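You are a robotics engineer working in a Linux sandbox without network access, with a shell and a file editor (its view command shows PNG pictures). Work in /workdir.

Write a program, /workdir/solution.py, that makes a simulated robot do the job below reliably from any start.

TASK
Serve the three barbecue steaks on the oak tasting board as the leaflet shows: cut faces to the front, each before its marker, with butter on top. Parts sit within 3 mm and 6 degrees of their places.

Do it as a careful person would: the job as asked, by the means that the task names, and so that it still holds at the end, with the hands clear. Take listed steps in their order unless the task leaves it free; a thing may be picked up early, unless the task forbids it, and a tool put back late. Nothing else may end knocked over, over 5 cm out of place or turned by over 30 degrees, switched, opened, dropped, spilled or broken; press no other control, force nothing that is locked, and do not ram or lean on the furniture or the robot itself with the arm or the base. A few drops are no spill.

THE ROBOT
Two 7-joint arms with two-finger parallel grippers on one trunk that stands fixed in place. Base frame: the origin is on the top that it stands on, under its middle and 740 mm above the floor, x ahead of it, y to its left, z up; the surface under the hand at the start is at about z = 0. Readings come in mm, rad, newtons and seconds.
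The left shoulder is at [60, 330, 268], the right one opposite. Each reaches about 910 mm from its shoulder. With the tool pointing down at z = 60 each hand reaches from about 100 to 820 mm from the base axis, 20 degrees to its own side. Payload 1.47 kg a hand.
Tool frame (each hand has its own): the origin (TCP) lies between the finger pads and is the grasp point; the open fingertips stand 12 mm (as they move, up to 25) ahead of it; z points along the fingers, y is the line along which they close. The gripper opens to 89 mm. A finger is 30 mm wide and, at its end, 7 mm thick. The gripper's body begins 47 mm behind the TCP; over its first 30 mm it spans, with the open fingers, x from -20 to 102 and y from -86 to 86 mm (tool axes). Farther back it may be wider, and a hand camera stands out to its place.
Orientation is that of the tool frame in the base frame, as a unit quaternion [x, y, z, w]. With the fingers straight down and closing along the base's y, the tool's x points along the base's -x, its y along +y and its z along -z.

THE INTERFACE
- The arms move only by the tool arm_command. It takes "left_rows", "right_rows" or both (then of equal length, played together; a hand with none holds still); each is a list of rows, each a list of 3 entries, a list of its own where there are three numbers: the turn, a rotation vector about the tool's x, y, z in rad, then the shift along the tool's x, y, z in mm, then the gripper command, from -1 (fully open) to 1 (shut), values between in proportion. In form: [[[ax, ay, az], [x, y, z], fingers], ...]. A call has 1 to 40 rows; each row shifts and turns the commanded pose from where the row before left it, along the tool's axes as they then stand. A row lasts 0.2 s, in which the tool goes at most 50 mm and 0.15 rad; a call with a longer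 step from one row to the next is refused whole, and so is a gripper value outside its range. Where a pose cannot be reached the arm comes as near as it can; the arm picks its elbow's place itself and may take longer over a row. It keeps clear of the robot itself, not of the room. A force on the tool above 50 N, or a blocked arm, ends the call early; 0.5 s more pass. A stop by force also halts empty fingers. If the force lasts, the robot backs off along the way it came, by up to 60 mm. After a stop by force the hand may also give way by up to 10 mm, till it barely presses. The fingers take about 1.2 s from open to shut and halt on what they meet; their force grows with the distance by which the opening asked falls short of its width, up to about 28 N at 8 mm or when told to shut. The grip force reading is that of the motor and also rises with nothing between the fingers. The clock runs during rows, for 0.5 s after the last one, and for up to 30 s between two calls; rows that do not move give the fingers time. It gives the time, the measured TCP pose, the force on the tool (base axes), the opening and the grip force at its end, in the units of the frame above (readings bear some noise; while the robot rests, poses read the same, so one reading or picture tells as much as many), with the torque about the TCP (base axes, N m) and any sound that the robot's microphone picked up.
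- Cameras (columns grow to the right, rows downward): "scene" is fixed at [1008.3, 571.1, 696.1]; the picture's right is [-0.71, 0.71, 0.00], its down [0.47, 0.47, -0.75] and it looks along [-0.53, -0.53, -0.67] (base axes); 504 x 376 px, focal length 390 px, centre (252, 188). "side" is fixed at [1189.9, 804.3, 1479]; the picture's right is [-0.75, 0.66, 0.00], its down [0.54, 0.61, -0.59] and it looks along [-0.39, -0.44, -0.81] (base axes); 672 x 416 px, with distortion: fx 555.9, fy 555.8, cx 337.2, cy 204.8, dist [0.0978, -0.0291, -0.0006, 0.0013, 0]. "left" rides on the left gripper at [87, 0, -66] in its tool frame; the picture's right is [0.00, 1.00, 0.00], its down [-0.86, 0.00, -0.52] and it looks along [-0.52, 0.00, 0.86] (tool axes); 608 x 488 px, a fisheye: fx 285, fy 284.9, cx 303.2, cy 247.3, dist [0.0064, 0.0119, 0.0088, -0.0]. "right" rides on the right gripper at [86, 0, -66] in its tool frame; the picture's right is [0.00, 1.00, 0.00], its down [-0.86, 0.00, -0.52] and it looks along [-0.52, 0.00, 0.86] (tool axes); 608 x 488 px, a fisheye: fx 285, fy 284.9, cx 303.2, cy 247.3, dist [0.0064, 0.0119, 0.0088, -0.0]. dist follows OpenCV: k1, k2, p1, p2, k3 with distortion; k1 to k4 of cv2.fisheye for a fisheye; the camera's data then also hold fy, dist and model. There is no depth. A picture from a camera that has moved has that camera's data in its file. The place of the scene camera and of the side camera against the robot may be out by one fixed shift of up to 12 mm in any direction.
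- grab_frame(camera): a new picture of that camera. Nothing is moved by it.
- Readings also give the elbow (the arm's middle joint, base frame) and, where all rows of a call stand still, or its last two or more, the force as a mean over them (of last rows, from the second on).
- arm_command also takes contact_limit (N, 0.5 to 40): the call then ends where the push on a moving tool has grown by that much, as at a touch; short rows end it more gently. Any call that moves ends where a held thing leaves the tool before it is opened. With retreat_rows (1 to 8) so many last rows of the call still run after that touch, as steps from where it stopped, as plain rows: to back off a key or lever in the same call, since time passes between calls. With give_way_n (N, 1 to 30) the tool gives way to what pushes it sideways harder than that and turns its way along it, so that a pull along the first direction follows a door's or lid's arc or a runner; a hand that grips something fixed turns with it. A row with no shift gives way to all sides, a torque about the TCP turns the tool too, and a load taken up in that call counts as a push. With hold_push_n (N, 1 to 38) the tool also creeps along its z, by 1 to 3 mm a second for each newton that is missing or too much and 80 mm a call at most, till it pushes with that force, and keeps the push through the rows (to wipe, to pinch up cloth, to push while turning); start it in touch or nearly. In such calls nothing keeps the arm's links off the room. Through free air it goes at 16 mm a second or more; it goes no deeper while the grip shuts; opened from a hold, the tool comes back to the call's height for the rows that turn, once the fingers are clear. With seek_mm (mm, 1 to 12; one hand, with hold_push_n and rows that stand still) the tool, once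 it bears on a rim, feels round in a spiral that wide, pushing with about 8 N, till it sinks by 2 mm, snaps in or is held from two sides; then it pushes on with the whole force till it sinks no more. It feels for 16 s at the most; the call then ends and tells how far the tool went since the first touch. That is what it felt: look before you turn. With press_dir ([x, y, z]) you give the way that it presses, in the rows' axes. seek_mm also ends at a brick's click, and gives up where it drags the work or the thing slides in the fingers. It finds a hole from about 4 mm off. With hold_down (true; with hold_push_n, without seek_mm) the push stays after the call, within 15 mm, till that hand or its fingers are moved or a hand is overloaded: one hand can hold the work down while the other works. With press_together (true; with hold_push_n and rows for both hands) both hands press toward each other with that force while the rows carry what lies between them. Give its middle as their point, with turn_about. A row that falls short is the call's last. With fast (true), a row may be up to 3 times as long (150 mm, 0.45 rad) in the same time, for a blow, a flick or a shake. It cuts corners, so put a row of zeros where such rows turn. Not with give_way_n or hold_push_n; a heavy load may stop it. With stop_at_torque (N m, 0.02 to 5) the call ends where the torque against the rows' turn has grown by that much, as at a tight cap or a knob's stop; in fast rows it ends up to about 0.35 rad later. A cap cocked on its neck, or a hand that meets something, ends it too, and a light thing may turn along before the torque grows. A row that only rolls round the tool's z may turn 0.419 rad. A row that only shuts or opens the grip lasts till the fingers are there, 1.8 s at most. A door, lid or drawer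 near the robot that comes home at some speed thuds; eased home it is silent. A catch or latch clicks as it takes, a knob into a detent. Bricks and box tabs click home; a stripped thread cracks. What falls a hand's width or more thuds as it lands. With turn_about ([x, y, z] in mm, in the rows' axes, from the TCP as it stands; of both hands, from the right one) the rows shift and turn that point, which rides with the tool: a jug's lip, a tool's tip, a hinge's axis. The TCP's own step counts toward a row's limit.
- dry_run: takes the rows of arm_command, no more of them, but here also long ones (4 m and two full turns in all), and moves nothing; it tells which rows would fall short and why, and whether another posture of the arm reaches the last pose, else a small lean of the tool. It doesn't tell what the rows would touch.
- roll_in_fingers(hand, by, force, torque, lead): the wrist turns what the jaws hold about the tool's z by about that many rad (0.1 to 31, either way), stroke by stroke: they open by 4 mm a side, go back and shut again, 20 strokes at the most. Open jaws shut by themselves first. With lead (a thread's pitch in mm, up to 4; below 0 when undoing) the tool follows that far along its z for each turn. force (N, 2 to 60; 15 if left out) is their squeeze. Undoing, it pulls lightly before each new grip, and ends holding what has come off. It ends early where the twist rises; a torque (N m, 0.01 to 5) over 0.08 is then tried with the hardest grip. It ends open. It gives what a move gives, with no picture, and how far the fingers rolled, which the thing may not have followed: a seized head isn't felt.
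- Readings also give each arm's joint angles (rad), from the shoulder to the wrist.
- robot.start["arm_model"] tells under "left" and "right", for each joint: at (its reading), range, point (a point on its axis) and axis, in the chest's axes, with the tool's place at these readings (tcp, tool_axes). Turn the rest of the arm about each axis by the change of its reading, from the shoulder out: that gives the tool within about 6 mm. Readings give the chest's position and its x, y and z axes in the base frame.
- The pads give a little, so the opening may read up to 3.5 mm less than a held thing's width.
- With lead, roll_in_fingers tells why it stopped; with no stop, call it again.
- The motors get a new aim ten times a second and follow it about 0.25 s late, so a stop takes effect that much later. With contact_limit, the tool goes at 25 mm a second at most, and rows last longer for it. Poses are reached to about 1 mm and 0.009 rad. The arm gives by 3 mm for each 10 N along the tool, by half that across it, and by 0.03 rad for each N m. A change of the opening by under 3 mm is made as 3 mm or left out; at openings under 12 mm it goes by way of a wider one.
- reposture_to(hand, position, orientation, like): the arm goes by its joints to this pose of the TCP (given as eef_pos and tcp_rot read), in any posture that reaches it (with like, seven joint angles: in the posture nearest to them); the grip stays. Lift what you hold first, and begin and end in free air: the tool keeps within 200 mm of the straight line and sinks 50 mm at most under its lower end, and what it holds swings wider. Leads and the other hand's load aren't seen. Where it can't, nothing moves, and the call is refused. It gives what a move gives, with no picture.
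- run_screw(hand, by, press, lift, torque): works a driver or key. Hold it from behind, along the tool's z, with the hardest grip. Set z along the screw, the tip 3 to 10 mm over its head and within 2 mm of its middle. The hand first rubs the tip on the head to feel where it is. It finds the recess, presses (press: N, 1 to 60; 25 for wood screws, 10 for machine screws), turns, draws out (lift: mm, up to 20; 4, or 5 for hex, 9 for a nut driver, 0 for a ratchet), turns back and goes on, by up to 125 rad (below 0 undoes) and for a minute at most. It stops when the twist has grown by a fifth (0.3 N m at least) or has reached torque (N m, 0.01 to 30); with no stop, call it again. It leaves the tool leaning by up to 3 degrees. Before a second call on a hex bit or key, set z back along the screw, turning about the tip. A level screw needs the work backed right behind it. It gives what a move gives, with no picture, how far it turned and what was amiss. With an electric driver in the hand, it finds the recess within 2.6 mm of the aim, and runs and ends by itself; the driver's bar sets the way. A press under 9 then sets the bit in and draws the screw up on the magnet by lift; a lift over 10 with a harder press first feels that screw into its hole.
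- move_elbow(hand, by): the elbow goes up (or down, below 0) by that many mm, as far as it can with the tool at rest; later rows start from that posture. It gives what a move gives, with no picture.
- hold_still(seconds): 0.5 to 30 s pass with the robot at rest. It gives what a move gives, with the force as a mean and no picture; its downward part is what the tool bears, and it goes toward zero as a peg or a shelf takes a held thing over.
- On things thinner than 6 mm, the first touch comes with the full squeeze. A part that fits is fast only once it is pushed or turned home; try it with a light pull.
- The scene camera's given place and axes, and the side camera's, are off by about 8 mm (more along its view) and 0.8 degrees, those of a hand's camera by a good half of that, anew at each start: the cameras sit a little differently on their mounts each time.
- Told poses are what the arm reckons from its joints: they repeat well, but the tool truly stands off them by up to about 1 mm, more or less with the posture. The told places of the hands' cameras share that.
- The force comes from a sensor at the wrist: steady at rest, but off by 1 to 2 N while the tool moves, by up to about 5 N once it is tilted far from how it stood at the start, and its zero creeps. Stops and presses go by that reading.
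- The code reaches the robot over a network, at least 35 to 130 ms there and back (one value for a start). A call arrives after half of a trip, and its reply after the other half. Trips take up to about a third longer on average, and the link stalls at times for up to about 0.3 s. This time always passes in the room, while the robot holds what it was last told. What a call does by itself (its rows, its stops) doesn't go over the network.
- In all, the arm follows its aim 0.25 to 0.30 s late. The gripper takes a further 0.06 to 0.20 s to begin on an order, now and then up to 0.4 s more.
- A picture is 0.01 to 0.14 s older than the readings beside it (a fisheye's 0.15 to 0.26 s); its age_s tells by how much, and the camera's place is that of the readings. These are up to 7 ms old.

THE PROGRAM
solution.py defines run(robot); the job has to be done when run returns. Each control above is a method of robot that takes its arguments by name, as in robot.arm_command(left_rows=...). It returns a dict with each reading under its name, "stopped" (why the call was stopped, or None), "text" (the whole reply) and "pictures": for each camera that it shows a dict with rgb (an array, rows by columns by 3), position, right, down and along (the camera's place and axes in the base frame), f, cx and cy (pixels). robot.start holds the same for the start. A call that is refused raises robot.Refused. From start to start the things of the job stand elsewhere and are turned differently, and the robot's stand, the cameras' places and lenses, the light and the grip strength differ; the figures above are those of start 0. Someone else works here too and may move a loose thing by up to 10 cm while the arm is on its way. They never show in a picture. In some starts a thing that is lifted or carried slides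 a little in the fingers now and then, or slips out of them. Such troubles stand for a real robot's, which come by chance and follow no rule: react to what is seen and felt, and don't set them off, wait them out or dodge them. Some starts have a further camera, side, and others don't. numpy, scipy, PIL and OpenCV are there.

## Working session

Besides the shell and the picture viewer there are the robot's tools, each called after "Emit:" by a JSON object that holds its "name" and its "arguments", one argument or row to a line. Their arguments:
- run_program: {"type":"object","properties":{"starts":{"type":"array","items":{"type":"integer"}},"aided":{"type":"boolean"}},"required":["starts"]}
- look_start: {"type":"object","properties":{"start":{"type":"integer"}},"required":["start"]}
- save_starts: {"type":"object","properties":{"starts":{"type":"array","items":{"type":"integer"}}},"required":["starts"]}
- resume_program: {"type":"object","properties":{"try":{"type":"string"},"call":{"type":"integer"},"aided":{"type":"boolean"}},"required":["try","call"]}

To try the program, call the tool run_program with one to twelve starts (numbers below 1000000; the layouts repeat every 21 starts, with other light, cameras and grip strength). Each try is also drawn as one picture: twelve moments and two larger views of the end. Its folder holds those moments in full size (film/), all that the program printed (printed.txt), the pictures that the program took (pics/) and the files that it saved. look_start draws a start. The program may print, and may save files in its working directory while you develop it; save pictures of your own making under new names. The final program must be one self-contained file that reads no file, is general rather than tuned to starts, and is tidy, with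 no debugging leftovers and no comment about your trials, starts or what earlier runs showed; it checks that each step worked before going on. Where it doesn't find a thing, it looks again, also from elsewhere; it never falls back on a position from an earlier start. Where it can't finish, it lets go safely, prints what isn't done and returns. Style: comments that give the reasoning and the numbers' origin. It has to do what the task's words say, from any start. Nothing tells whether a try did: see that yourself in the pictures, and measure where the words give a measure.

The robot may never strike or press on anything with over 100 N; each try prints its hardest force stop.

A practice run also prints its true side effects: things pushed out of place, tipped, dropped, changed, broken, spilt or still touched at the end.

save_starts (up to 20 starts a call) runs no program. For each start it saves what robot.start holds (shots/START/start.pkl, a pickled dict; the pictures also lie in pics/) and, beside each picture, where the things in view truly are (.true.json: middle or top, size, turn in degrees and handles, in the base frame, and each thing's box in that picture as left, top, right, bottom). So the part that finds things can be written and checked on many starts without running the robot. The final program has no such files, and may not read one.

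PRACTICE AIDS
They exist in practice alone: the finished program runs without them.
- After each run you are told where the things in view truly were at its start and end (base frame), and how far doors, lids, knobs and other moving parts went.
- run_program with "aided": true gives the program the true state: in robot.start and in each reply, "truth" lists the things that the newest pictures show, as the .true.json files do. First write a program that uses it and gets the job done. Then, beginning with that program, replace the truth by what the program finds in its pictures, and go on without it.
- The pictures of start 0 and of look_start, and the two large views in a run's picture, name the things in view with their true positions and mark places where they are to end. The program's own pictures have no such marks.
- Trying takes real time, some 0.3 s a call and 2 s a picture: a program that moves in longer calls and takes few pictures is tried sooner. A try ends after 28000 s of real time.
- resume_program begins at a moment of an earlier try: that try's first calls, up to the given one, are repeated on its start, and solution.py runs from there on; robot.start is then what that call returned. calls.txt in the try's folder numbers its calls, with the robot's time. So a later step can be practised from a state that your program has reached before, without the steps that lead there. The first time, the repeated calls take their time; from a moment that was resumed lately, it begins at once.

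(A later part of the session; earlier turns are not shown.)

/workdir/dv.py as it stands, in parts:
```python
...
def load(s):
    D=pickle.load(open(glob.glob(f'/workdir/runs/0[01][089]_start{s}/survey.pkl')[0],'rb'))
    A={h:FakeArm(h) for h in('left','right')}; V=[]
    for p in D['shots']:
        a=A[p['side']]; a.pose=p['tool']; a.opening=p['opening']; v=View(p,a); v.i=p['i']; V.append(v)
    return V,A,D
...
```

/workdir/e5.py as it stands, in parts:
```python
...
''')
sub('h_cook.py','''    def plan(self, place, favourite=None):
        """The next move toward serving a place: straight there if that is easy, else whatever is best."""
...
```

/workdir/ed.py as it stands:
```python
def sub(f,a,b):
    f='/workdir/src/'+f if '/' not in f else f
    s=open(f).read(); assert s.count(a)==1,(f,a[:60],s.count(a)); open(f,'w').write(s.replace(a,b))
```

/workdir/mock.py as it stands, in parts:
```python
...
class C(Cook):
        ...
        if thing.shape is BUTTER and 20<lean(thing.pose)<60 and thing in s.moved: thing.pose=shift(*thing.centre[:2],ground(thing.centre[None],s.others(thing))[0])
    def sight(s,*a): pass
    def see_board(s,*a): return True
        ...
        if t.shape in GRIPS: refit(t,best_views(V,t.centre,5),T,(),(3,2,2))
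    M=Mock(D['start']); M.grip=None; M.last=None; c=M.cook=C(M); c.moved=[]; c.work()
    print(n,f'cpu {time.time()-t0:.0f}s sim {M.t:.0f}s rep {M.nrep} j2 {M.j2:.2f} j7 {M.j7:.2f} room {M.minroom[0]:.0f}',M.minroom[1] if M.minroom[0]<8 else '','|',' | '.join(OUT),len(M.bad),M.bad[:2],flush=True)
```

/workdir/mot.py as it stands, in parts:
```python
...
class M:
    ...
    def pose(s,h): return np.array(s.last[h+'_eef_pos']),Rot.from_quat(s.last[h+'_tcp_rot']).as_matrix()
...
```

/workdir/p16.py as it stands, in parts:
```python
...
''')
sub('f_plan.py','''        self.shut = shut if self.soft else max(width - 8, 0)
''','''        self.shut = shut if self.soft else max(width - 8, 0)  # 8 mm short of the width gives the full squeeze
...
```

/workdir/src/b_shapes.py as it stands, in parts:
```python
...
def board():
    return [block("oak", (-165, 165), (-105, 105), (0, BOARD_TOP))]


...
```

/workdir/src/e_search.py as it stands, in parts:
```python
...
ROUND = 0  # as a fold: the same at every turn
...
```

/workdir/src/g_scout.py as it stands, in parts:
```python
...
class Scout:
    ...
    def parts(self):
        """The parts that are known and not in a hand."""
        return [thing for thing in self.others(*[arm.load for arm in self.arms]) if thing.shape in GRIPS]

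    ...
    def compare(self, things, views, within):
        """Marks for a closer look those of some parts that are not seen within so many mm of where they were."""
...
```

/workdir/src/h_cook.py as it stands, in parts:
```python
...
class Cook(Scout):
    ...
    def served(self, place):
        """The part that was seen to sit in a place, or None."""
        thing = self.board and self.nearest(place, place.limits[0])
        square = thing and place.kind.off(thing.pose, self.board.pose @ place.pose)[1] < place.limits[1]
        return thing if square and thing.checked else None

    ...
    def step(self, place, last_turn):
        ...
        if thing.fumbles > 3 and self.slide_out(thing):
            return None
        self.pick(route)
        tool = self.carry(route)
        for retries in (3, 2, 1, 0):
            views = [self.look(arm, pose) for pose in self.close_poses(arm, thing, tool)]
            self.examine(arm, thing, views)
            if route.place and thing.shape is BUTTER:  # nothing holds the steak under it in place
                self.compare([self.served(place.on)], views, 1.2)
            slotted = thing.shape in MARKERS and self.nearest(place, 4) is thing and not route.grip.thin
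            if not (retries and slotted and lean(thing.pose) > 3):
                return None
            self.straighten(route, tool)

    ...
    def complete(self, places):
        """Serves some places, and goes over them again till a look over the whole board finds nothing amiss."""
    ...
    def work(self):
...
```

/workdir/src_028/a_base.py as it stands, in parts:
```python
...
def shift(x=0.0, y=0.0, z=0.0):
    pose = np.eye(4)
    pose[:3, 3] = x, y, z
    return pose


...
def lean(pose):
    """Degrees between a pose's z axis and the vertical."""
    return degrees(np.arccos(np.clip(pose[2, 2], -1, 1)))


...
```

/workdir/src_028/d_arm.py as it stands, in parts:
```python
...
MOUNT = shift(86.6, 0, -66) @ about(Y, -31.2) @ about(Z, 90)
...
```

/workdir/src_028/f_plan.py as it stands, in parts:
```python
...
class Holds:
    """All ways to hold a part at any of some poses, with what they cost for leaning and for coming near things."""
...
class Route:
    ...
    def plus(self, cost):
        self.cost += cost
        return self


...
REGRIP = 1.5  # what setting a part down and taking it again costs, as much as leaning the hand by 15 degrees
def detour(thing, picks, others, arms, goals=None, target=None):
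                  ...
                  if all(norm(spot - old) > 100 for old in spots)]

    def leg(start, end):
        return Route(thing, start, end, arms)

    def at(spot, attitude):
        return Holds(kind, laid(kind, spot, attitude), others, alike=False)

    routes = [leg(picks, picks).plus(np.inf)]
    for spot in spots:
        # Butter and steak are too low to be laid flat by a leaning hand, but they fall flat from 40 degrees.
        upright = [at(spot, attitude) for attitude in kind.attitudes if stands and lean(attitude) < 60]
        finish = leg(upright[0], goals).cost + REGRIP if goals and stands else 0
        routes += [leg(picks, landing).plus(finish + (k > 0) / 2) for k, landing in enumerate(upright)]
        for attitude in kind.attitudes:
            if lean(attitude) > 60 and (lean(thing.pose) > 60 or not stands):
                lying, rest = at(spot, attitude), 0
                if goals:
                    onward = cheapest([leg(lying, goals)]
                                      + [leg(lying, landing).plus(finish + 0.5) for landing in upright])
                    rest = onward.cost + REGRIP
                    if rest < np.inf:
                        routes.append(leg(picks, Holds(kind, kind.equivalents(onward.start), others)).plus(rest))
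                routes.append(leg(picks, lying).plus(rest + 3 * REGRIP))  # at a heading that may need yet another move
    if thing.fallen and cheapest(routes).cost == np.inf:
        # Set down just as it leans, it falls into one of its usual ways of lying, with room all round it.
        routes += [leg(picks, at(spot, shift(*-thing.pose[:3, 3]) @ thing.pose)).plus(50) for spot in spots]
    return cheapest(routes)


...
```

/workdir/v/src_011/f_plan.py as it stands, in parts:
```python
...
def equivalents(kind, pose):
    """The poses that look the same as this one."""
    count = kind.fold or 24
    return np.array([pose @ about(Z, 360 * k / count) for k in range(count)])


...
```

```bash
cd /workdir && export OMP_NUM_THREADS=1 OPENBLAS_NUM_THREADS=1; python - <<'EOF'
from ed import sub
sub('h_cook.py','self.compare([self.served(place.on)], views, 1.2)','self.compare([other for other in self.parts() if other.shape is place.on.kind], views, 1.2)')
s=open('mock.py').read()
s=s.replace("c.moved=[]; c.work()","""c.moved=[]; c.work()
    for k in (5,11,14):
        OUT.append(f'** {c.places[k].kind.name}'); t=c.served(c.places[k]); t.pose=c.board.pose@shift(0,-3.5,0)@inv(c.board.pose)@t.pose; c.complete(c.places); OUT.append('OK' if all(map(c.served,c.places)) else 'FAILED')""")
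s=s.replace("' | '.join(OUT)","' | '.join(x if x[0] in '*OF' else x.split()[0]+('>' if '->' in x else '') for x in OUT[[o[:2] for o in OUT].index('**'):])")
open('mock2.py','w').write(s)
EOF
nproc; seq 0 20 | xargs -P 4 -n 1 timeout 500 python mock2.py 2>&1 | grep -v "All parts" | cut -c1-330
```

```text
1
Traceback (most recent call last):
  File "/workdir/mock2.py", line 63, in <module>
    M=Mock(D['start']); M.grip=None; M.last=None; c=M.cook=C(M); c.moved=[]; c.work()
                                                                             ~~~~~~^^
  File "/workdir/src/h_cook.py", line 388, in work
    self.complete([place for place in self.places if place.kind not in TALL])
    ~~~~~~~~~~~~~^^^^^^^^^^^^^^^^^^^^^^^^^^^^^^^^^^^^^^^^^^^^^^^^^^^^^^^^^^^^
  File "/workdir/src/h_cook.py", line 379, in complete
    self.serve_all(places)
    ~~~~~~~~~~~~~~^^^^^^^^
  File "/workdir/src/h_cook.py", line 371, in serve_all
    self.serve(place, failures[place] > 0)
    ~~~~~~~~~~^^^^^^^^^^^^^^^^^^^^^^^^^^^^
  File "/workdir/src/h_cook.py", line 355, in serve
    self.step(place, last_turn)
    ~~~~~~~~~^^^^^^^^^^^^^^^^^^
  File "/workdir/src/h_cook.py", line 333, in step
    self.compare([other for other in self.parts() if other.shape is place.on.kind], views, 1.2)
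    ~~~~~~~~~~~~^^^^^^^^^^^^^^^^^^^^^^^^^^^^^^^^^^^^^^^^^^^^^^^^^^^^^^^^^^^^^^^^^^^^^^^^^^^^^^^
  File "/workdir/src/g_scout.py", line 254, in compare
    share = fit(seen, views, self.others(thing), (2, 2, 0.05, 0.01, 0.01, 3), (5, 3, 2))
  File "/workdir/src/c_vision.py", line 192, in fit
    edges = [Edges(thing, view, others) for view in views]
             ~~~~~^^^^^^^^^^^^^^^^^^^^^
  File "/workdir/src/c_vision.py", line 122, in __init__
    self.view, eye, shape = view, view.eye[:3, 3], thing.shape
                                  ^^^^^^^^
AttributeError: 'int' object has no attribute 'eye'
Traceback (most recent call last):
  File "/workdir/mock2.py", line 63, in <module>
    M=Mock(D['start']); M.grip=None; M.last=None; c=M.cook=C(M); c.moved=[]; c.work()
                                                                             ~~~~~~^^
  File "/workdir/src/h_cook.py", line 388, in work
    self.complete([place for place in self.places if place.kind not in TALL])
    ~~~~~~~~~~~~~^^^^^^^^^^^^^^^^^^^^^^^^^^^^^^^^^^^^^^^^^^^^^^^^^^^^^^^^^^^^
  File "/workdir/src/h_cook.py", line 379, in complete
    self.serve_all(places)
    ~~~~~~~~~~~~~~^^^^^^^^
  File "/workdir/src/h_cook.py", line 371, in serve_all
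    self.serve(place, failures[place] > 0)
    ~~~~~~~~~~^^^^^^^^^^^^^^^^^^^^^^^^^^^^
  File "/workdir/src/h_cook.py", line 355, in serve
    self.step(place, last_turn)
    ~~~~~~~~~^^^^^^^^^^^^^^^^^^
  File "/workdir/src/h_cook.py", line 333, in step
    self.compare([other for other in self.parts() if other.shape is place.on.kind], views, 1.2)
    ~~~~~~~~~~~~^^^^^^^^^^^^^^^^^^^^^^^^^^^^^^^^^^^^^^^^^^^^^^^^^^^^^^^^^^^^^^^^^^^^^^^^^^^^^^^
  File "/workdir/src/g_scout.py", line 254, in compare
    share = fit(seen, views, self.others(thing), (2, 2, 0.05, 0.01, 0.01, 3), (5, 3, 2))
  File "/workdir/src/c_vision.py", line 192, in fit
    edges = [Edges(thing, view, others) for view in views]
             ~~~~~^^^^^^^^^^^^^^^^^^^^^
  File "/workdir/src/c_vision.py", line 122, in __init__
    self.view, eye, shape = view, view.eye[:3, 3], thing.shape
                                  ^^^^^^^^
AttributeError: 'int' object has no attribute 'eye'
Traceback (most recent call last):
  File "/workdir/mock2.py", line 63, in <module>
    M=Mock(D['start']); M.grip=None; M.last=None; c=M.cook=C(M); c.moved=[]; c.work()
                                                                             ~~~~~~^^
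  File "/workdir/src/h_cook.py", line 388, in work
    self.complete([place for place in self.places if place.kind not in TALL])
    ~~~~~~~~~~~~~^^^^^^^^^^^^^^^^^^^^^^^^^^^^^^^^^^^^^^^^^^^^^^^^^^^^^^^^^^^^
  File "/workdir/src/h_cook.py", line 379, in complete
    self.serve_all(places)
    ~~~~~~~~~~~~~~^^^^^^^^
  File "/workdir/src/h_cook.py", line 371, in serve_all
    self.serve(place, failures[place] > 0)
    ~~~~~~~~~~^^^^^^^^^^^^^^^^^^^^^^^^^^^^
  File "/workdir/src/h_cook.py", line 355, in serve
    self.step(place, last_turn)
    ~~~~~~~~~^^^^^^^^^^^^^^^^^^
  File "/workdir/src/h_cook.py", line 333, in step
    self.compare([other for other in self.parts() if other.shape is place.on.kind], views, 1.2)
    ~~~~~~~~~~~~^^^^^^^^^^^^^^^^^^^^^^^^^^^^^^^^^^^^^^^^^^^^^^^^^^^^^^^^^^^^^^^^^^^^^^^^^^^^^^^
  File "/workdir/src/g_scout.py", line 254, in compare
    share = fit(seen, views, self.others(thing), (2, 2, 0.05, 0.01, 0.01, 3), (5, 3, 2))
  File "/workdir/src/c_vision.py", line 192, in fit
    edges = [Edges(thing, view, others) for view in views]
             ~~~~~^^^^^^^^^^^^^^^^^^^^^
  File "/workdir/src/c_vision.py", line 122, in __init__
    self.view, eye, shape = view, view.eye[:3, 3], thing.shape
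                                  ^^^^^^^^
AttributeError: 'int' object has no attribute 'eye'
Traceback (most recent call last):
  File "/workdir/mock2.py", line 63, in <module>
    M=Mock(D['start']); M.grip=None; M.last=None; c=M.cook=C(M); c.moved=[]; c.work()
                                                                             ~~~~~~^^
  File "/workdir/src/h_cook.py", line 388, in work
    self.complete([place for place in self.places if place.kind not in TALL])
    ~~~~~~~~~~~~~^^^^^^^^^^^^^^^^^^^^^^^^^^^^^^^^^^^^^^^^^^^^^^^^^^^^^^^^^^^^
  File "/workdir/src/h_cook.py", line 379, in complete
    self.serve_all(places)
    ~~~~~~~~~~~~~~^^^^^^^^
  File "/workdir/src/h_cook.py", line 371, in serve_all
    self.serve(place, failures[place] > 0)
    ~~~~~~~~~~^^^^^^^^^^^^^^^^^^^^^^^^^^^^
  File "/workdir/src/h_cook.py", line 355, in serve
    self.step(place, last_turn)
    ~~~~~~~~~^^^^^^^^^^^^^^^^^^
  File "/workdir/src/h_cook.py", line 333, in step
    self.compare([other for other in self.parts() if other.shape is place.on.kind], views, 1.2)
    ~~~~~~~~~~~~^^^^^^^^^^^^^^^^^^^^^^^^^^^^^^^^^^^^^^^^^^^^^^^^^^^^^^^^^^^^^^^^^^^^^^^^^^^^^^^
  File "/workdir/src/g_scout.py", line 254, in compare
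    share = fit(seen, views, self.others(thing), (2, 2, 0.05, 0.01, 0.01, 3), (5, 3, 2))
  File "/workdir/src/c_vision.py", line 192, in fit
    edges = [Edges(thing, view, others) for view in views]
             ~~~~~^^^^^^^^^^^^^^^^^^^^^
  File "/workdir/src/c_vision.py", line 122, in __init__
    self.view, eye, shape = view, view.eye[:3, 3], thing.shape
                                  ^^^^^^^^
AttributeError: 'int' object has no attribute 'eye'
Traceback (most recent call last):
  File "/workdir/mock2.py", line 63, in <module>
    M=Mock(D['start']); M.grip=None; M.last=None; c=M.cook=C(M); c.moved=[]; c.work()
                                                                             ~~~~~~^^
  File "/workdir/src/h_cook.py", line 388, in work
    self.complete([place for place in self.places if place.kind not in TALL])
    ~~~~~~~~~~~~~^^^^^^^^^^^^^^^^^^^^^^^^^^^^^^^^^^^^^^^^^^^^^^^^^^^^^^^^^^^^
  File "/workdir/src/h_cook.py", line 379, in complete
    self.serve_all(places)
    ~~~~~~~~~~~~~~^^^^^^^^
  File "/workdir/src/h_cook.py", line 371, in serve_all
    self.serve(place, failures[place] > 0)
    ~~~~~~~~~~^^^^^^^^^^^^^^^^^^^^^^^^^^^^
  File "/workdir/src/h_cook.py", line 355, in serve
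    self.step(place, last_turn)
    ~~~~~~~~~^^^^^^^^^^^^^^^^^^
  File "/workdir/src/h_cook.py", line 333, in step
    self.compare([other for other in self.parts() if other.shape is place.on.kind], views, 1.2)
    ~~~~~~~~~~~~^^^^^^^^^^^^^^^^^^^^^^^^^^^^^^^^^^^^^^^^^^^^^^^^^^^^^^^^^^^^^^^^^^^^^^^^^^^^^^^
  File "/workdir/src/g_scout.py", line 254, in compare
    share = fit(seen, views, self.others(thing), (2, 2, 0.05, 0.01, 0.01, 3), (5, 3, 2))
  File "/workdir/src/c_vision.py", line 192, in fit
    edges = [Edges(thing, view, others) for view in views]
             ~~~~~^^^^^^^^^^^^^^^^^^^^^
  File "/workdir/src/c_vision.py", line 122, in __init__
    self.view, eye, shape = view, view.eye[:3, 3], thing.shape
                                  ^^^^^^^^
AttributeError: 'int' object has no attribute 'eye'
Traceback (most recent call last):
  File "/workdir/mock2.py", line 63, in <module>
    M=Mock(D['start']); M.grip=None; M.last=None; c=M.cook=C(M); c.moved=[]; c.work()
                                                                             ~~~~~~^^
  File "/workdir/src/h_cook.py", line 388, in work
    self.complete([place for place in self.places if place.kind not in TALL])
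    ~~~~~~~~~~~~~^^^^^^^^^^^^^^^^^^^^^^^^^^^^^^^^^^^^^^^^^^^^^^^^^^^^^^^^^^^^
  File "/workdir/src/h_cook.py", line 379, in complete
    self.serve_all(places)
    ~~~~~~~~~~~~~~^^^^^^^^
  File "/workdir/src/h_cook.py", line 371, in serve_all
    self.serve(place, failures[place] > 0)
    ~~~~~~~~~~^^^^^^^^^^^^^^^^^^^^^^^^^^^^
  File "/workdir/src/h_cook.py", line 355, in serve
    self.step(place, last_turn)
    ~~~~~~~~~^^^^^^^^^^^^^^^^^^
  File "/workdir/src/h_cook.py", line 333, in step
    self.compare([other for other in self.parts() if other.shape is place.on.kind], views, 1.2)
    ~~~~~~~~~~~~^^^^^^^^^^^^^^^^^^^^^^^^^^^^^^^^^^^^^^^^^^^^^^^^^^^^^^^^^^^^^^^^^^^^^^^^^^^^^^^
  File "/workdir/src/g_scout.py", line 254, in compare
    share = fit(seen, views, self.others(thing), (2, 2, 0.05, 0.01, 0.01, 3), (5, 3, 2))
  File "/workdir/src/c_vision.py", line 192, in fit
    edges = [Edges(thing, view, others) for view in views]
             ~~~~~^^^^^^^^^^^^^^^^^^^^^
  File "/workdir/src/c_vision.py", line 122, in __init__
    self.view, eye, shape = view, view.eye[:3, 3], thing.shape
                                  ^^^^^^^^
AttributeError: 'int' object has no attribute 'eye'
Traceback (most recent call last):
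  File "/workdir/mock2.py", line 63, in <module>
    M=Mock(D['start']); M.grip=None; M.last=None; c=M.cook=C(M); c.moved=[]; c.work()
                                                                             ~~~~~~^^
  File "/workdir/src/h_cook.py", line 388, in work
    self.complete([place for place in self.places if place.kind not in TALL])
    ~~~~~~~~~~~~~^^^^^^^^^^^^^^^^^^^^^^^^^^^^^^^^^^^^^^^^^^^^^^^^^^^^^^^^^^^^
  File "/workdir/src/h_cook.py", line 379, in complete
    self.serve_all(places)
    ~~~~~~~~~~~~~~^^^^^^^^
  File "/workdir/src/h_cook.py", line 371, in serve_all
    self.serve(place, failures[place] > 0)
    ~~~~~~~~~~^^^^^^^^^^^^^^^^^^^^^^^^^^^^
  File "/workdir/src/h_cook.py", line 355, in serve
    self.step(place, last_turn)
    ~~~~~~~~~^^^^^^^^^^^^^^^^^^
  File "/workdir/src/h_cook.py", line 333, in step
    self.compare([other for other in self.parts() if other.shape is place.on.kind], views, 1.2)
    ~~~~~~~~~~~~^^^^^^^^^^^^^^^^^^^^^^^^^^^^^^^^^^^^^^^^^^^^^^^^^^^^^^^^^^^^^^^^^^^^^^^^^^^^^^^
  File "/workdir/src/g_scout.py", line 254, in compare
    share = fit(seen, views, self.others(thing), (2, 2, 0.05, 0.01, 0.01, 3), (5, 3, 2))
  File "/workdir/src/c_vision.py", line 192, in fit
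    edges = [Edges(thing, view, others) for view in views]
             ~~~~~^^^^^^^^^^^^^^^^^^^^^
  File "/workdir/src/c_vision.py", line 122, in __init__
    self.view, eye, shape = view, view.eye[:3, 3], thing.shape
                                  ^^^^^^^^
AttributeError: 'int' object has no attribute 'eye'
Traceback (most recent call last):
  File "/workdir/mock2.py", line 63, in <module>
    M=Mock(D['start']); M.grip=None; M.last=None; c=M.cook=C(M); c.moved=[]; c.work()
                                                                             ~~~~~~^^
  File "/workdir/src/h_cook.py", line 388, in work
    self.complete([place for place in self.places if place.kind not in TALL])
    ~~~~~~~~~~~~~^^^^^^^^^^^^^^^^^^^^^^^^^^^^^^^^^^^^^^^^^^^^^^^^^^^^^^^^^^^^
  File "/workdir/src/h_cook.py", line 379, in complete
    self.serve_all(places)
    ~~~~~~~~~~~~~~^^^^^^^^
  File "/workdir/src/h_cook.py", line 371, in serve_all
    self.serve(place, failures[place] > 0)
    ~~~~~~~~~~^^^^^^^^^^^^^^^^^^^^^^^^^^^^
  File "/workdir/src/h_cook.py", line 355, in serve
    self.step(place, last_turn)
    ~~~~~~~~~^^^^^^^^^^^^^^^^^^
  File "/workdir/src/h_cook.py", line 333, in step
    self.compare([other for other in self.parts() if other.shape is place.on.kind], views, 1.2)
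    ~~~~~~~~~~~~^^^^^^^^^^^^^^^^^^^^^^^^^^^^^^^^^^^^^^^^^^^^^^^^^^^^^^^^^^^^^^^^^^^^^^^^^^^^^^^
  File "/workdir/src/g_scout.py", line 254, in compare
    share = fit(seen, views, self.others(thing), (2, 2, 0.05, 0.01, 0.01, 3), (5, 3, 2))
  File "/workdir/src/c_vision.py", line 192, in fit
    edges = [Edges(thing, view, others) for view in views]
             ~~~~~^^^^^^^^^^^^^^^^^^^^^
  File "/workdir/src/c_vision.py", line 122, in __init__
    self.view, eye, shape = view, view.eye[:3, 3], thing.shape
                                  ^^^^^^^^
AttributeError: 'int' object has no attribute 'eye'
Traceback (most recent call last):
  File "/workdir/mock2.py", line 63, in <module>
    M=Mock(D['start']); M.grip=None; M.last=None; c=M.cook=C(M); c.moved=[]; c.work()
                                                                             ~~~~~~^^
  File "/workdir/src/h_cook.py", line 388, in work
    self.complete([place for place in self.places if place.kind not in TALL])
    ~~~~~~~~~~~~~^^^^^^^^^^^^^^^^^^^^^^^^^^^^^^^^^^^^^^^^^^^^^^^^^^^^^^^^^^^^
  File "/workdir/src/h_cook.py", line 379, in complete
    self.serve_all(places)
    ~~~~~~~~~~~~~~^^^^^^^^
  File "/workdir/src/h_cook.py", line 371, in serve_all
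    self.serve(place, failures[place] > 0)
    ~~~~~~~~~~^^^^^^^^^^^^^^^^^^^^^^^^^^^^
  File "/workdir/src/h_cook.py", line 355, in serve
    self.step(place, last_turn)
    ~~~~~~~~~^^^^^^^^^^^^^^^^^^
  File "/workdir/src/h_cook.py", line 333, in step
    self.compare([other for other in self.parts() if other.shape is place.on.kind], views, 1.2)
    ~~~~~~~~~~~~^^^^^^^^^^^^^^^^^^^^^^^^^^^^^^^^^^^^^^^^^^^^^^^^^^^^^^^^^^^^^^^^^^^^^^^^^^^^^^^
  File "/workdir/src/g_scout.py", line 254, in compare
    share = fit(seen, views, self.others(thing), (2, 2, 0.05, 0.01, 0.01, 3), (5, 3, 2))
  File "/workdir/src/c_vision.py", line 192, in fit
    edges = [Edges(thing, view, others) for view in views]
             ~~~~~^^^^^^^^^^^^^^^^^^^^^
  File "/workdir/src/c_vision.py", line 122, in __init__
    self.view, eye, shape = view, view.eye[:3, 3], thing.shape
                                  ^^^^^^^^
AttributeError: 'int' object has no attribute 'eye'
Traceback (most recent call last):
  File "/workdir/mock2.py", line 63, in <module>
    M=Mock(D['start']); M.grip=None; M.last=None; c=M.cook=C(M); c.moved=[]; c.work()
                                                                             ~~~~~~^^
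  File "/workdir/src/h_cook.py", line 388, in work
    self.complete([place for place in self.places if place.kind not in TALL])
    ~~~~~~~~~~~~~^^^^^^^^^^^^^^^^^^^^^^^^^^^^^^^^^^^^^^^^^^^^^^^^^^^^^^^^^^^^
  File "/workdir/src/h_cook.py", line 379, in complete
    self.serve_all(places)
    ~~~~~~~~~~~~~~^^^^^^^^
  File "/workdir/src/h_cook.py", line 371, in serve_all
    self.serve(place, failures[place] > 0)
    ~~~~~~~~~~^^^^^^^^^^^^^^^^^^^^^^^^^^^^
  File "/workdir/src/h_cook.py", line 355, in serve
< truncated lines 268-327 >
... other.shape is place.on.kind], views, 1.2)
    ~~~~~~~~~~~~^^^^^^^^^^^^^^^^^^^^^^^^^^^^^^^^^^^^^^^^^^^^^^^^^^^^^^^^^^^^^^^^^^^^^^^^^^^^^^^
  File "/workdir/src/g_scout.py", line 254, in compare
    share = fit(seen, views, self.others(thing), (2, 2, 0.05, 0.01, 0.01, 3), (5, 3, 2))
  File "/workdir/src/c_vision.py", line 192, in fit
    edges = [Edges(thing, view, others) for view in views]
             ~~~~~^^^^^^^^^^^^^^^^^^^^^
  File "/workdir/src/c_vision.py", line 122, in __init__
    self.view, eye, shape = view, view.eye[:3, 3], thing.shape
                                  ^^^^^^^^
AttributeError: 'int' object has no attribute 'eye'
Traceback (most recent call last):
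  File "/workdir/mock2.py", line 63, in <module>
    M=Mock(D['start']); M.grip=None; M.last=None; c=M.cook=C(M); c.moved=[]; c.work()
                                                                             ~~~~~~^^
  File "/workdir/src/h_cook.py", line 388, in work
    self.complete([place for place in self.places if place.kind not in TALL])
    ~~~~~~~~~~~~~^^^^^^^^^^^^^^^^^^^^^^^^^^^^^^^^^^^^^^^^^^^^^^^^^^^^^^^^^^^^
  File "/workdir/src/h_cook.py", line 379, in complete
    self.serve_all(places)
    ~~~~~~~~~~~~~~^^^^^^^^
  File "/workdir/src/h_cook.py", line 371, in serve_all
    self.serve(place, failures[place] > 0)
    ~~~~~~~~~~^^^^^^^^^^^^^^^^^^^^^^^^^^^^
  File "/workdir/src/h_cook.py", line 355, in serve
    self.step(place, last_turn)
    ~~~~~~~~~^^^^^^^^^^^^^^^^^^
  File "/workdir/src/h_cook.py", line 333, in step
    self.compare([other for other in self.parts() if other.shape is place.on.kind], views, 1.2)
    ~~~~~~~~~~~~^^^^^^^^^^^^^^^^^^^^^^^^^^^^^^^^^^^^^^^^^^^^^^^^^^^^^^^^^^^^^^^^^^^^^^^^^^^^^^^
  File "/workdir/src/g_scout.py", line 254, in compare
    share = fit(seen, views, self.others(thing), (2, 2, 0.05, 0.01, 0.01, 3), (5, 3, 2))
  File "/workdir/src/c_vision.py", line 192, in fit
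    edges = [Edges(thing, view, others) for view in views]
             ~~~~~^^^^^^^^^^^^^^^^^^^^^
  File "/workdir/src/c_vision.py", line 122, in __init__
    self.view, eye, shape = view, view.eye[:3, 3], thing.shape
                                  ^^^^^^^^
AttributeError: 'int' object has no attribute 'eye'
Traceback (most recent call last):
  File "/workdir/mock2.py", line 63, in <module>
    M=Mock(D['start']); M.grip=None; M.last=None; c=M.cook=C(M); c.moved=[]; c.work()
                                                                             ~~~~~~^^
  File "/workdir/src/h_cook.py", line 388, in work
    self.complete([place for place in self.places if place.kind not in TALL])
    ~~~~~~~~~~~~~^^^^^^^^^^^^^^^^^^^^^^^^^^^^^^^^^^^^^^^^^^^^^^^^^^^^^^^^^^^^
  File "/workdir/src/h_cook.py", line 379, in complete
    self.serve_all(places)
    ~~~~~~~~~~~~~~^^^^^^^^
  File "/workdir/src/h_cook.py", line 371, in serve_all
    self.serve(place, failures[place] > 0)
    ~~~~~~~~~~^^^^^^^^^^^^^^^^^^^^^^^^^^^^
  File "/workdir/src/h_cook.py", line 355, in serve
    self.step(place, last_turn)
    ~~~~~~~~~^^^^^^^^^^^^^^^^^^
  File "/workdir/src/h_cook.py", line 333, in step
    self.compare([other for other in self.parts() if other.shape is place.on.kind], views, 1.2)
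    ~~~~~~~~~~~~^^^^^^^^^^^^^^^^^^^^^^^^^^^^^^^^^^^^^^^^^^^^^^^^^^^^^^^^^^^^^^^^^^^^^^^^^^^^^^^
  File "/workdir/src/g_scout.py", line 254, in compare
    share = fit(seen, views, self.others(thing), (2, 2, 0.05, 0.01, 0.01, 3), (5, 3, 2))
  File "/workdir/src/c_vision.py", line 192, in fit
    edges = [Edges(thing, view, others) for view in views]
             ~~~~~^^^^^^^^^^^^^^^^^^^^^
  File "/workdir/src/c_vision.py", line 122, in __init__
    self.view, eye, shape = view, view.eye[:3, 3], thing.shape
                                  ^^^^^^^^
AttributeError: 'int' object has no attribute 'eye'
Traceback (most recent call last):
  File "/workdir/mock2.py", line 63, in <module>
    M=Mock(D['start']); M.grip=None; M.last=None; c=M.cook=C(M); c.moved=[]; c.work()
                                                                             ~~~~~~^^
  File "/workdir/src/h_cook.py", line 388, in work
    self.complete([place for place in self.places if place.kind not in TALL])
    ~~~~~~~~~~~~~^^^^^^^^^^^^^^^^^^^^^^^^^^^^^^^^^^^^^^^^^^^^^^^^^^^^^^^^^^^^
  File "/workdir/src/h_cook.py", line 379, in complete
    self.serve_all(places)
    ~~~~~~~~~~~~~~^^^^^^^^
  File "/workdir/src/h_cook.py", line 371, in serve_all
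    self.serve(place, failures[place] > 0)
    ~~~~~~~~~~^^^^^^^^^^^^^^^^^^^^^^^^^^^^
  File "/workdir/src/h_cook.py", line 355, in serve
    self.step(place, last_turn)
    ~~~~~~~~~^^^^^^^^^^^^^^^^^^
  File "/workdir/src/h_cook.py", line 333, in step
    self.compare([other for other in self.parts() if other.shape is place.on.kind], views, 1.2)
    ~~~~~~~~~~~~^^^^^^^^^^^^^^^^^^^^^^^^^^^^^^^^^^^^^^^^^^^^^^^^^^^^^^^^^^^^^^^^^^^^^^^^^^^^^^^
  File "/workdir/src/g_scout.py", line 254, in compare
    share = fit(seen, views, self.others(thing), (2, 2, 0.05, 0.01, 0.01, 3), (5, 3, 2))
  File "/workdir/src/c_vision.py", line 192, in fit
    edges = [Edges(thing, view, others) for view in views]
             ~~~~~^^^^^^^^^^^^^^^^^^^^^
  File "/workdir/src/c_vision.py", line 122, in __init__
    self.view, eye, shape = view, view.eye[:3, 3], thing.shape
                                  ^^^^^^^^
AttributeError: 'int' object has no attribute 'eye'
Traceback (most recent call last):
  File "/workdir/mock2.py", line 63, in <module>
    M=Mock(D['start']); M.grip=None; M.last=None; c=M.cook=C(M); c.moved=[]; c.work()
                                                                             ~~~~~~^^
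  File "/workdir/src/h_cook.py", line 388, in work
    self.complete([place for place in self.places if place.kind not in TALL])
    ~~~~~~~~~~~~~^^^^^^^^^^^^^^^^^^^^^^^^^^^^^^^^^^^^^^^^^^^^^^^^^^^^^^^^^^^^
  File "/workdir/src/h_cook.py", line 379, in complete
    self.serve_all(places)
    ~~~~~~~~~~~~~~^^^^^^^^
  File "/workdir/src/h_cook.py", line 371, in serve_all
    self.serve(place, failures[place] > 0)
    ~~~~~~~~~~^^^^^^^^^^^^^^^^^^^^^^^^^^^^
  File "/workdir/src/h_cook.py", line 355, in serve
    self.step(place, last_turn)
    ~~~~~~~~~^^^^^^^^^^^^^^^^^^
  File "/workdir/src/h_cook.py", line 333, in step
    self.compare([other for other in self.parts() if other.shape is place.on.kind], views, 1.2)
    ~~~~~~~~~~~~^^^^^^^^^^^^^^^^^^^^^^^^^^^^^^^^^^^^^^^^^^^^^^^^^^^^^^^^^^^^^^^^^^^^^^^^^^^^^^^
  File "/workdir/src/g_scout.py", line 254, in compare
    share = fit(seen, views, self.others(thing), (2, 2, 0.05, 0.01, 0.01, 3), (5, 3, 2))
  File "/workdir/src/c_vision.py", line 192, in fit
    edges = [Edges(thing, view, others) for view in views]
             ~~~~~^^^^^^^^^^^^^^^^^^^^^
  File "/workdir/src/c_vision.py", line 122, in __init__
    self.view, eye, shape = view, view.eye[:3, 3], thing.shape
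                                  ^^^^^^^^
AttributeError: 'int' object has no attribute 'eye'
there is no way to move the rare steak
  TROUBLE there is no way to move the rare steak
Traceback (most recent call last):
  File "/workdir/mock2.py", line 63, in <module>
    M=Mock(D['start']); M.grip=None; M.last=None; c=M.cook=C(M); c.moved=[]; c.work()
                                                                             ~~~~~~^^
  File "/workdir/src/h_cook.py", line 388, in work
    self.complete([place for place in self.places if place.kind not in TALL])
    ~~~~~~~~~~~~~^^^^^^^^^^^^^^^^^^^^^^^^^^^^^^^^^^^^^^^^^^^^^^^^^^^^^^^^^^^^
  File "/workdir/src/h_cook.py", line 379, in complete
    self.serve_all(places)
    ~~~~~~~~~~~~~~^^^^^^^^
  File "/workdir/src/h_cook.py", line 371, in serve_all
    self.serve(place, failures[place] > 0)
    ~~~~~~~~~~^^^^^^^^^^^^^^^^^^^^^^^^^^^^
  File "/workdir/src/h_cook.py", line 355, in serve
    self.step(place, last_turn)
    ~~~~~~~~~^^^^^^^^^^^^^^^^^^
  File "/workdir/src/h_cook.py", line 333, in step
    self.compare([other for other in self.parts() if other.shape is place.on.kind], views, 1.2)
    ~~~~~~~~~~~~^^^^^^^^^^^^^^^^^^^^^^^^^^^^^^^^^^^^^^^^^^^^^^^^^^^^^^^^^^^^^^^^^^^^^^^^^^^^^^^
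  File "/workdir/src/g_scout.py", line 254, in compare
    share = fit(seen, views, self.others(thing), (2, 2, 0.05, 0.01, 0.01, 3), (5, 3, 2))
  File "/workdir/src/c_vision.py", line 192, in fit
    edges = [Edges(thing, view, others) for view in views]
             ~~~~~^^^^^^^^^^^^^^^^^^^^^
  File "/workdir/src/c_vision.py", line 122, in __init__
    self.view, eye, shape = view, view.eye[:3, 3], thing.shape
                                  ^^^^^^^^
AttributeError: 'int' object has no attribute 'eye'
Traceback (most recent call last):
  File "/workdir/mock2.py", line 63, in <module>
    M=Mock(D['start']); M.grip=None; M.last=None; c=M.cook=C(M); c.moved=[]; c.work()
                                                                             ~~~~~~^^
  File "/workdir/src/h_cook.py", line 388, in work
    self.complete([place for place in self.places if place.kind not in TALL])
    ~~~~~~~~~~~~~^^^^^^^^^^^^^^^^^^^^^^^^^^^^^^^^^^^^^^^^^^^^^^^^^^^^^^^^^^^^
  File "/workdir/src/h_cook.py", line 379, in complete
    self.serve_all(places)
    ~~~~~~~~~~~~~~^^^^^^^^
  File "/workdir/src/h_cook.py", line 371, in serve_all
    self.serve(place, failures[place] > 0)
    ~~~~~~~~~~^^^^^^^^^^^^^^^^^^^^^^^^^^^^
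  File "/workdir/src/h_cook.py", line 355, in serve
    self.step(place, last_turn)
    ~~~~~~~~~^^^^^^^^^^^^^^^^^^
  File "/workdir/src/h_cook.py", line 333, in step
    self.compare([other for other in self.parts() if other.shape is place.on.kind], views, 1.2)
    ~~~~~~~~~~~~^^^^^^^^^^^^^^^^^^^^^^^^^^^^^^^^^^^^^^^^^^^^^^^^^^^^^^^^^^^^^^^^^^^^^^^^^^^^^^^
  File "/workdir/src/g_scout.py", line 254, in compare
    share = fit(seen, views, self.others(thing), (2, 2, 0.05, 0.01, 0.01, 3), (5, 3, 2))
  File "/workdir/src/c_vision.py", line 192, in fit
    edges = [Edges(thing, view, others) for view in views]
             ~~~~~^^^^^^^^^^^^^^^^^^^^^
  File "/workdir/src/c_vision.py", line 122, in __init__
    self.view, eye, shape = view, view.eye[:3, 3], thing.shape
                                  ^^^^^^^^
AttributeError: 'int' object has no attribute 'eye'
Traceback (most recent call last):
  File "/workdir/mock2.py", line 63, in <module>
    M=Mock(D['start']); M.grip=None; M.last=None; c=M.cook=C(M); c.moved=[]; c.work()
                                                                             ~~~~~~^^
  File "/workdir/src/h_cook.py", line 388, in work
    self.complete([place for place in self.places if place.kind not in TALL])
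    ~~~~~~~~~~~~~^^^^^^^^^^^^^^^^^^^^^^^^^^^^^^^^^^^^^^^^^^^^^^^^^^^^^^^^^^^^
  File "/workdir/src/h_cook.py", line 379, in complete
    self.serve_all(places)
    ~~~~~~~~~~~~~~^^^^^^^^
  File "/workdir/src/h_cook.py", line 371, in serve_all
    self.serve(place, failures[place] > 0)
    ~~~~~~~~~~^^^^^^^^^^^^^^^^^^^^^^^^^^^^
  File "/workdir/src/h_cook.py", line 355, in serve
    self.step(place, last_turn)
    ~~~~~~~~~^^^^^^^^^^^^^^^^^^
  File "/workdir/src/h_cook.py", line 333, in step
    self.compare([other for other in self.parts() if other.shape is place.on.kind], views, 1.2)
    ~~~~~~~~~~~~^^^^^^^^^^^^^^^^^^^^^^^^^^^^^^^^^^^^^^^^^^^^^^^^^^^^^^^^^^^^^^^^^^^^^^^^^^^^^^^
  File "/workdir/src/g_scout.py", line 254, in compare
    share = fit(seen, views, self.others(thing), (2, 2, 0.05, 0.01, 0.01, 3), (5, 3, 2))
  File "/workdir/src/c_vision.py", line 192, in fit
    edges = [Edges(thing, view, others) for view in views]
             ~~~~~^^^^^^^^^^^^^^^^^^^^^
  File "/workdir/src/c_vision.py", line 122, in __init__
    self.view, eye, shape = view, view.eye[:3, 3], thing.shape
                                  ^^^^^^^^
AttributeError: 'int' object has no attribute 'eye'
Traceback (most recent call last):
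  File "/workdir/mock2.py", line 63, in <module>
    M=Mock(D['start']); M.grip=None; M.last=None; c=M.cook=C(M); c.moved=[]; c.work()
                                                                             ~~~~~~^^
  File "/workdir/src/h_cook.py", line 388, in work
    self.complete([place for place in self.places if place.kind not in TALL])
    ~~~~~~~~~~~~~^^^^^^^^^^^^^^^^^^^^^^^^^^^^^^^^^^^^^^^^^^^^^^^^^^^^^^^^^^^^
  File "/workdir/src/h_cook.py", line 379, in complete
    self.serve_all(places)
    ~~~~~~~~~~~~~~^^^^^^^^
  File "/workdir/src/h_cook.py", line 371, in serve_all
    self.serve(place, failures[place] > 0)
    ~~~~~~~~~~^^^^^^^^^^^^^^^^^^^^^^^^^^^^
  File "/workdir/src/h_cook.py", line 355, in serve
    self.step(place, last_turn)
    ~~~~~~~~~^^^^^^^^^^^^^^^^^^
  File "/workdir/src/h_cook.py", line 333, in step
    self.compare([other for other in self.parts() if other.shape is place.on.kind], views, 1.2)
    ~~~~~~~~~~~~^^^^^^^^^^^^^^^^^^^^^^^^^^^^^^^^^^^^^^^^^^^^^^^^^^^^^^^^^^^^^^^^^^^^^^^^^^^^^^^
  File "/workdir/src/g_scout.py", line 254, in compare
    share = fit(seen, views, self.others(thing), (2, 2, 0.05, 0.01, 0.01, 3), (5, 3, 2))
  File "/workdir/src/c_vision.py", line 192, in fit
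    edges = [Edges(thing, view, others) for view in views]
             ~~~~~^^^^^^^^^^^^^^^^^^^^^
  File "/workdir/src/c_vision.py", line 122, in __init__
    self.view, eye, shape = view, view.eye[:3, 3], thing.shape
                                  ^^^^^^^^
AttributeError: 'int' object has no attribute 'eye'
Traceback (most recent call last):
  File "/workdir/mock2.py", line 63, in <module>
    M=Mock(D['start']); M.grip=None; M.last=None; c=M.cook=C(M); c.moved=[]; c.work()
                                                                             ~~~~~~^^
  File "/workdir/src/h_cook.py", line 388, in work
    self.complete([place for place in self.places if place.kind not in TALL])
    ~~~~~~~~~~~~~^^^^^^^^^^^^^^^^^^^^^^^^^^^^^^^^^^^^^^^^^^^^^^^^^^^^^^^^^^^^
  File "/workdir/src/h_cook.py", line 379, in complete
    self.serve_all(places)
    ~~~~~~~~~~~~~~^^^^^^^^
  File "/workdir/src/h_cook.py", line 371, in serve_all
    self.serve(place, failures[place] > 0)
    ~~~~~~~~~~^^^^^^^^^^^^^^^^^^^^^^^^^^^^
  File "/workdir/src/h_cook.py", line 355, in serve
    self.step(place, last_turn)
    ~~~~~~~~~^^^^^^^^^^^^^^^^^^
  File "/workdir/src/h_cook.py", line 333, in step
    self.compare([other for other in self.parts() if other.shape is place.on.kind], views, 1.2)
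    ~~~~~~~~~~~~^^^^^^^^^^^^^^^^^^^^^^^^^^^^^^^^^^^^^^^^^^^^^^^^^^^^^^^^^^^^^^^^^^^^^^^^^^^^^^^
  File "/workdir/src/g_scout.py", line 254, in compare
    share = fit(seen, views, self.others(thing), (2, 2, 0.05, 0.01, 0.01, 3), (5, 3, 2))
  File "/workdir/src/c_vision.py", line 192, in fit
    edges = [Edges(thing, view, others) for view in views]
             ~~~~~^^^^^^^^^^^^^^^^^^^^^
  File "/workdir/src/c_vision.py", line 122, in __init__
    self.view, eye, shape = view, view.eye[:3, 3], thing.shape
                                  ^^^^^^^^
AttributeError: 'int' object has no attribute 'eye'
```

```bash
cd /workdir && export OMP_NUM_THREADS=1 OPENBLAS_NUM_THREADS=1; for f in mock.py mock2.py; do sed -i 's/^    def sight(s,\*a): pass/    def sight(s,*a): pass\n    def compare(s,*a): pass/' $f; done; timeout 560 python mock2.py 1 0 7 20 5 2>&1 | grep -v "All parts\|TROUBLE" | uniq -c | cut -c1-330 | tail -25
```

```text
      1 1 cpu 51s sim 1162s rep 123 j2 -0.81 j7 2.52 room 5 left butter [728. 387. 126.] q[ 0.18  0.85 -0.44  1.15  0.35  1.21  1.08] | ** well steak | butter> | mill> | OK | ** well marker | OK | ** horseradish dip | OK 0 []
      1 0 cpu 74s sim 1033s rep 46 j2 -0.62 j7 2.37 room 14  | ** well steak | butter> | mill> | OK | ** well marker | OK | ** horseradish dip | OK 0 []
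      1 7 cpu 76s sim 1120s rep 85 j2 -0.59 j7 2.55 room 8 left brush [639. -39. 121.] q[ 0.78  0.93 -0.41  1.01  0.34  1.26 -0.1 ] | ** well steak | butter> | mill> | OK | ** well marker | OK | ** horseradish dip | OK 0 []
      1 20 cpu 99s sim 1123s rep 76 j2 -0.57 j7 2.59 room 5 right horseradish dip [ 701. -334.   42.] q[ 0.27  0.92 -0.42  1.27  0.36  1.12 -0.23] | ** well steak | butter> | mill> | OK | ** well marker | OK | ** horseradish dip | OK 0 []
      1 there is no way to move the rare steak
      1 5 cpu 147s sim 1226s rep 86 j2 -0.59 j7 2.34 room 6 right mill [ 555. -640.   86.] q[-0.47  0.54 -0.1   1.73  0.07  0.88  0.18] | ** well steak | butter> | mill> | OK | ** well marker | OK | ** horseradish dip | OK 0 []
```

```bash
cd /workdir && export OMP_NUM_THREADS=1 OPENBLAS_NUM_THREADS=1; timeout 560 python mock.py 5 -v 2>&1 | tail -4 | cut -c1-1200; cat > t65.py <<'EOF'
from rd import *
import json
d='runs/029_start320'; fs=sorted(glob.glob(d+'/pics/*_left.json')+glob.glob(d+'/pics/*_right.json'),key=lambda f:int(f.split('/')[-1].split('_')[0]))
for f in fs:
    n=int(f.split('/')[-1].split('_')[0]); j=json.load(open(f)); e=shift(*j['position']); e[:3,:3]=Rotation.from_matrix(np.array([j['right'],j['down'],j['along']]).T).as_matrix(); t=e@inv(MOUNT)
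    if 150<n<380: print(n,f.split('_')[-1][0],*t[:3,3].round().astype(int),f'{180-lean(t):.0f}',end=' | ')
EOF
python t65.py
```

```text
there is no way to move the rare steak
  TROUBLE there is no way to move the rare steak
All parts are in their places.
5 cpu 111s sim 910s rep 71 j2 -0.59 j7 2.34 room 6 right mill [ 555. -640.   86.] q[-0.47  0.54 -0.1   1.73  0.07  0.88  0.18] | dish -1.0 r 0/0 w58 | dish -1.0 r 0/0 w58 | dish -0.6 r 8/0 w58 | rare steak 5.0 l 0/0 w44 ->530,435 l0 | medium steak -0.9 l 0/0 w44 | well steak -0.9 l 0/0 w44 | mill 5.2 r 0/0 w38 ->555,-640 l0 | rare steak 2.8 l 0/0 w44 ->480,185 l0 | rare steak -0.7 r 0/0 w44 | butter 0.2 l 0/0 w24 | butter -0.8 l 0/0 w24 | butter 2.9 l 10/30 w24 | rare marker -0.8 r 1/0 w4 | medium marker -0.8 r 2/0 w4 | well marker -0.9 r 1/0 w4 | barbecue dip -0.9 r 0/0 w44 | chili dip -0.9 r 0/0 w44 | horseradish dip -0.4 r 0/0 w44 | bottle -1.0 l 0/0 w32 | mill -0.7 r 0/0 w38 | brush -1.0 l 0/0 w22 0 []
154 r 526 -131 86 0 | 158 r 477 -217 136 0 | 161 r 492 -477 128 0 | 164 r 560 -549 77 11 | 173 r 511 -51 72 0 | 186 r 524 -51 86 0 | 189 r 475 -137 136 0 | 194 l 500 136 144 0 | 197 l 552 220 89 0 | 205 l 518 428 54 0 | 218 l 531 435 80 0 | 221 l 530 337 130 0 | 225 l 501 215 153 0 | 228 l 551 300 89 0 | 240 l 511 -132 88 0 | 252 l 527 -132 100 0 | 256 l 478 -217 151 0 | 259 l 502 56 138 0 | 262 l 551 140 88 0 | 269 l 510 -52 87 0 | 282 l 524 -52 100 0 | 285 l 475 -138 150 0 | 299 r 481 113 202 0 | 304 r 463 211 152 0 | 317 r 543 -632 120 0 | 330 r 556 -639 142 0 | 335 r 470 -688 192 0 | 340 l 529 336 130 0 | 343 l 531 435 80 0 | 350 l 468 193 65 0 | 363 l 481 185 89 0 | 366 l 394 137 139 0 | 375 r 395 137 139 0 | 
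```

```bash
cd /workdir && export OMP_NUM_THREADS=1 OPENBLAS_NUM_THREADS=1; cp -r src src_030 && python - <<'EOF'
from ed import sub
sub('f_plan.py','''    routes = [leg(picks, picks).plus(np.inf)]
    for spot in spots:
        # Butter and steak are too low to be laid flat by a leaning hand, but they fall flat from 40 degrees.
        upright = [at(spot, attitude) for attitude in kind.attitudes if stands and lean(attitude) < 60]
        finish = leg(upright[0], goals).cost + REGRIP if goals and stands else 0
        routes += [leg(picks, landing).plus(finish + (k > 0) / 2) for k, landing in enumerate(upright)]
''','''    def before(onward):
        """The leg that leaves the part just as the next one takes it up."""
        return leg(picks, Holds(kind, kind.equivalents(onward.start), others)).plus(onward.cost + REGRIP)

    routes = [leg(picks, picks).plus(np.inf)]
    for spot in spots:
        # Butter and steak are too low to be laid flat by a leaning hand, but they fall flat from 40 degrees.
        upright, finish = [at(spot, attitude) for attitude in kind.attitudes if stands and lean(attitude) < 60], 0
        if goals and stands:
            onward = leg(upright[0], goals)
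            finish = onward.cost + REGRIP
            if finish < np.inf and kind.fold != ROUND:
                routes.append(before(onward).plus(-REGRIP))  # any other heading may need one more move
        routes += [leg(picks, landing).plus(finish + (k > 0) / 2) for k, landing in enumerate(upright)]
''')
sub('f_plan.py','''                        routes.append(leg(picks, Holds(kind, kind.equivalents(onward.start), others)).plus(rest))
''','''                        routes.append(before(onward))
''')
EOF
timeout 560 python mock.py 5 -v 2>&1 | tail -4 | cut -c1-1200
```

```text
All parts are in their places.
5 cpu 63s sim 795s rep 47 j2 -0.59 j7 2.34 room 10  | dish -1.0 r 0/0 w58 | dish -1.0 r 0/0 w58 | dish -0.6 r 8/0 w58 | rare steak 3.5 l 0/0 w44 ->530,435 l0 | rare steak 1.4 l 15/15 w44 | medium steak -0.9 l 0/0 w44 | well steak -0.9 l 0/0 w44 | butter 0.2 l 0/0 w24 | butter -0.8 l 0/0 w24 | butter 2.9 l 10/30 w24 | rare marker -0.8 r 1/0 w4 | medium marker -0.8 r 2/0 w4 | well marker -0.9 r 1/0 w4 | barbecue dip -0.9 r 0/0 w44 | chili dip -0.9 r 0/0 w44 | horseradish dip -0.4 r 0/0 w44 | bottle -1.0 l 0/0 w32 | mill -1.0 l 0/0 w38 | brush -1.0 l 0/0 w22 0 []
```

```bash
cd /workdir && export OMP_NUM_THREADS=1 OPENBLAS_NUM_THREADS=1; python mock.py 0 1 2 3 4 6 7 8 9 10 11 12 13 14 15 16 17 18 19 20 > o4.txt 2>&1; grep -c "All parts" o4.txt; grep -v "All parts" o4.txt | sed 's/ rep .*room [0-9]* [^|]*|/ |/' | cut -c1-300 | tail -30
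```

```text
Still running in the background as job /tmp/bash_jobs.1000/c75faec189ee (pid 10765).
```

```bash
cd /workdir && cat /tmp/bash_jobs.1000/c75faec189ee/stdout
```

```text
20
0 cpu 42s sim 748s | butter 2.9 l 6/30 w24 0 []
1 cpu 43s sim 812s | butter 3.4 l 13/30 w24 0 []
2 cpu 42s sim 739s |  0 []
3 cpu 43s sim 770s |  0 []
4 cpu 62s sim 786s | mill 9.3 l 13/14 w38 ->580,365 l92 | mill 4.1 l 61/30 w38 0 []
6 cpu 73s sim 846s | bottle 2.8 l 0/0 w32 ->555,535 l0 | butter 5.0 l 15/35 w24 ->559,260 l40 0 []
7 cpu 47s sim 800s |  0 []
8 cpu 83s sim 820s | butter 3.8 l 13/30 w24 | bottle 8.5 l 30/60 w56 ->580,535 l0 0 []
9 cpu 40s sim 761s |  0 []
10 cpu 52s sim 818s | mill 8.4 l 13/14 w38 ->605,390 l92 | mill 4.2 l 61/30 w38 0 []
11 cpu 40s sim 762s | butter 3.0 l 10/30 w24 0 []
12 cpu 92s sim 821s | butter 2.8 l 3/30 w24 | bottle 10.8 l 0/0 w56 ->580,378 l90 | bottle 4.7 l 60/30 w56 0 []
13 cpu 63s sim 807s | mill 8.9 l 13/14 w38 ->605,415 l92 | mill 4.1 l 61/30 w38 0 []
14 cpu 62s sim 816s | mill 8.8 l 13/14 w37 ->558,537 l92 | mill 3.6 l 61/30 w38 0 []
15 cpu 105s sim 830s | butter 5.8 l 30/20 w24 ->527,362 l40 | bottle 7.0 l 30/60 w56 0 []
16 cpu 49s sim 789s | horseradish dip 4.9 r 12/45 w44 0 []
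17 cpu 96s sim 804s | bottle 14.0 l 30/30 w56 ->580,378 l90 | bottle 4.7 l 60/30 w56 0 []
18 cpu 62s sim 807s | mill 7.9 l 13/14 w38 ->608,487 l92 | mill 3.7 l 61/30 w38 0 []
19 cpu 42s sim 771s |  0 []
20 cpu 67s sim 825s | mill 8.0 l 13/14 w38 ->608,487 l92 | mill 3.7 l 61/30 w38 0 []
```

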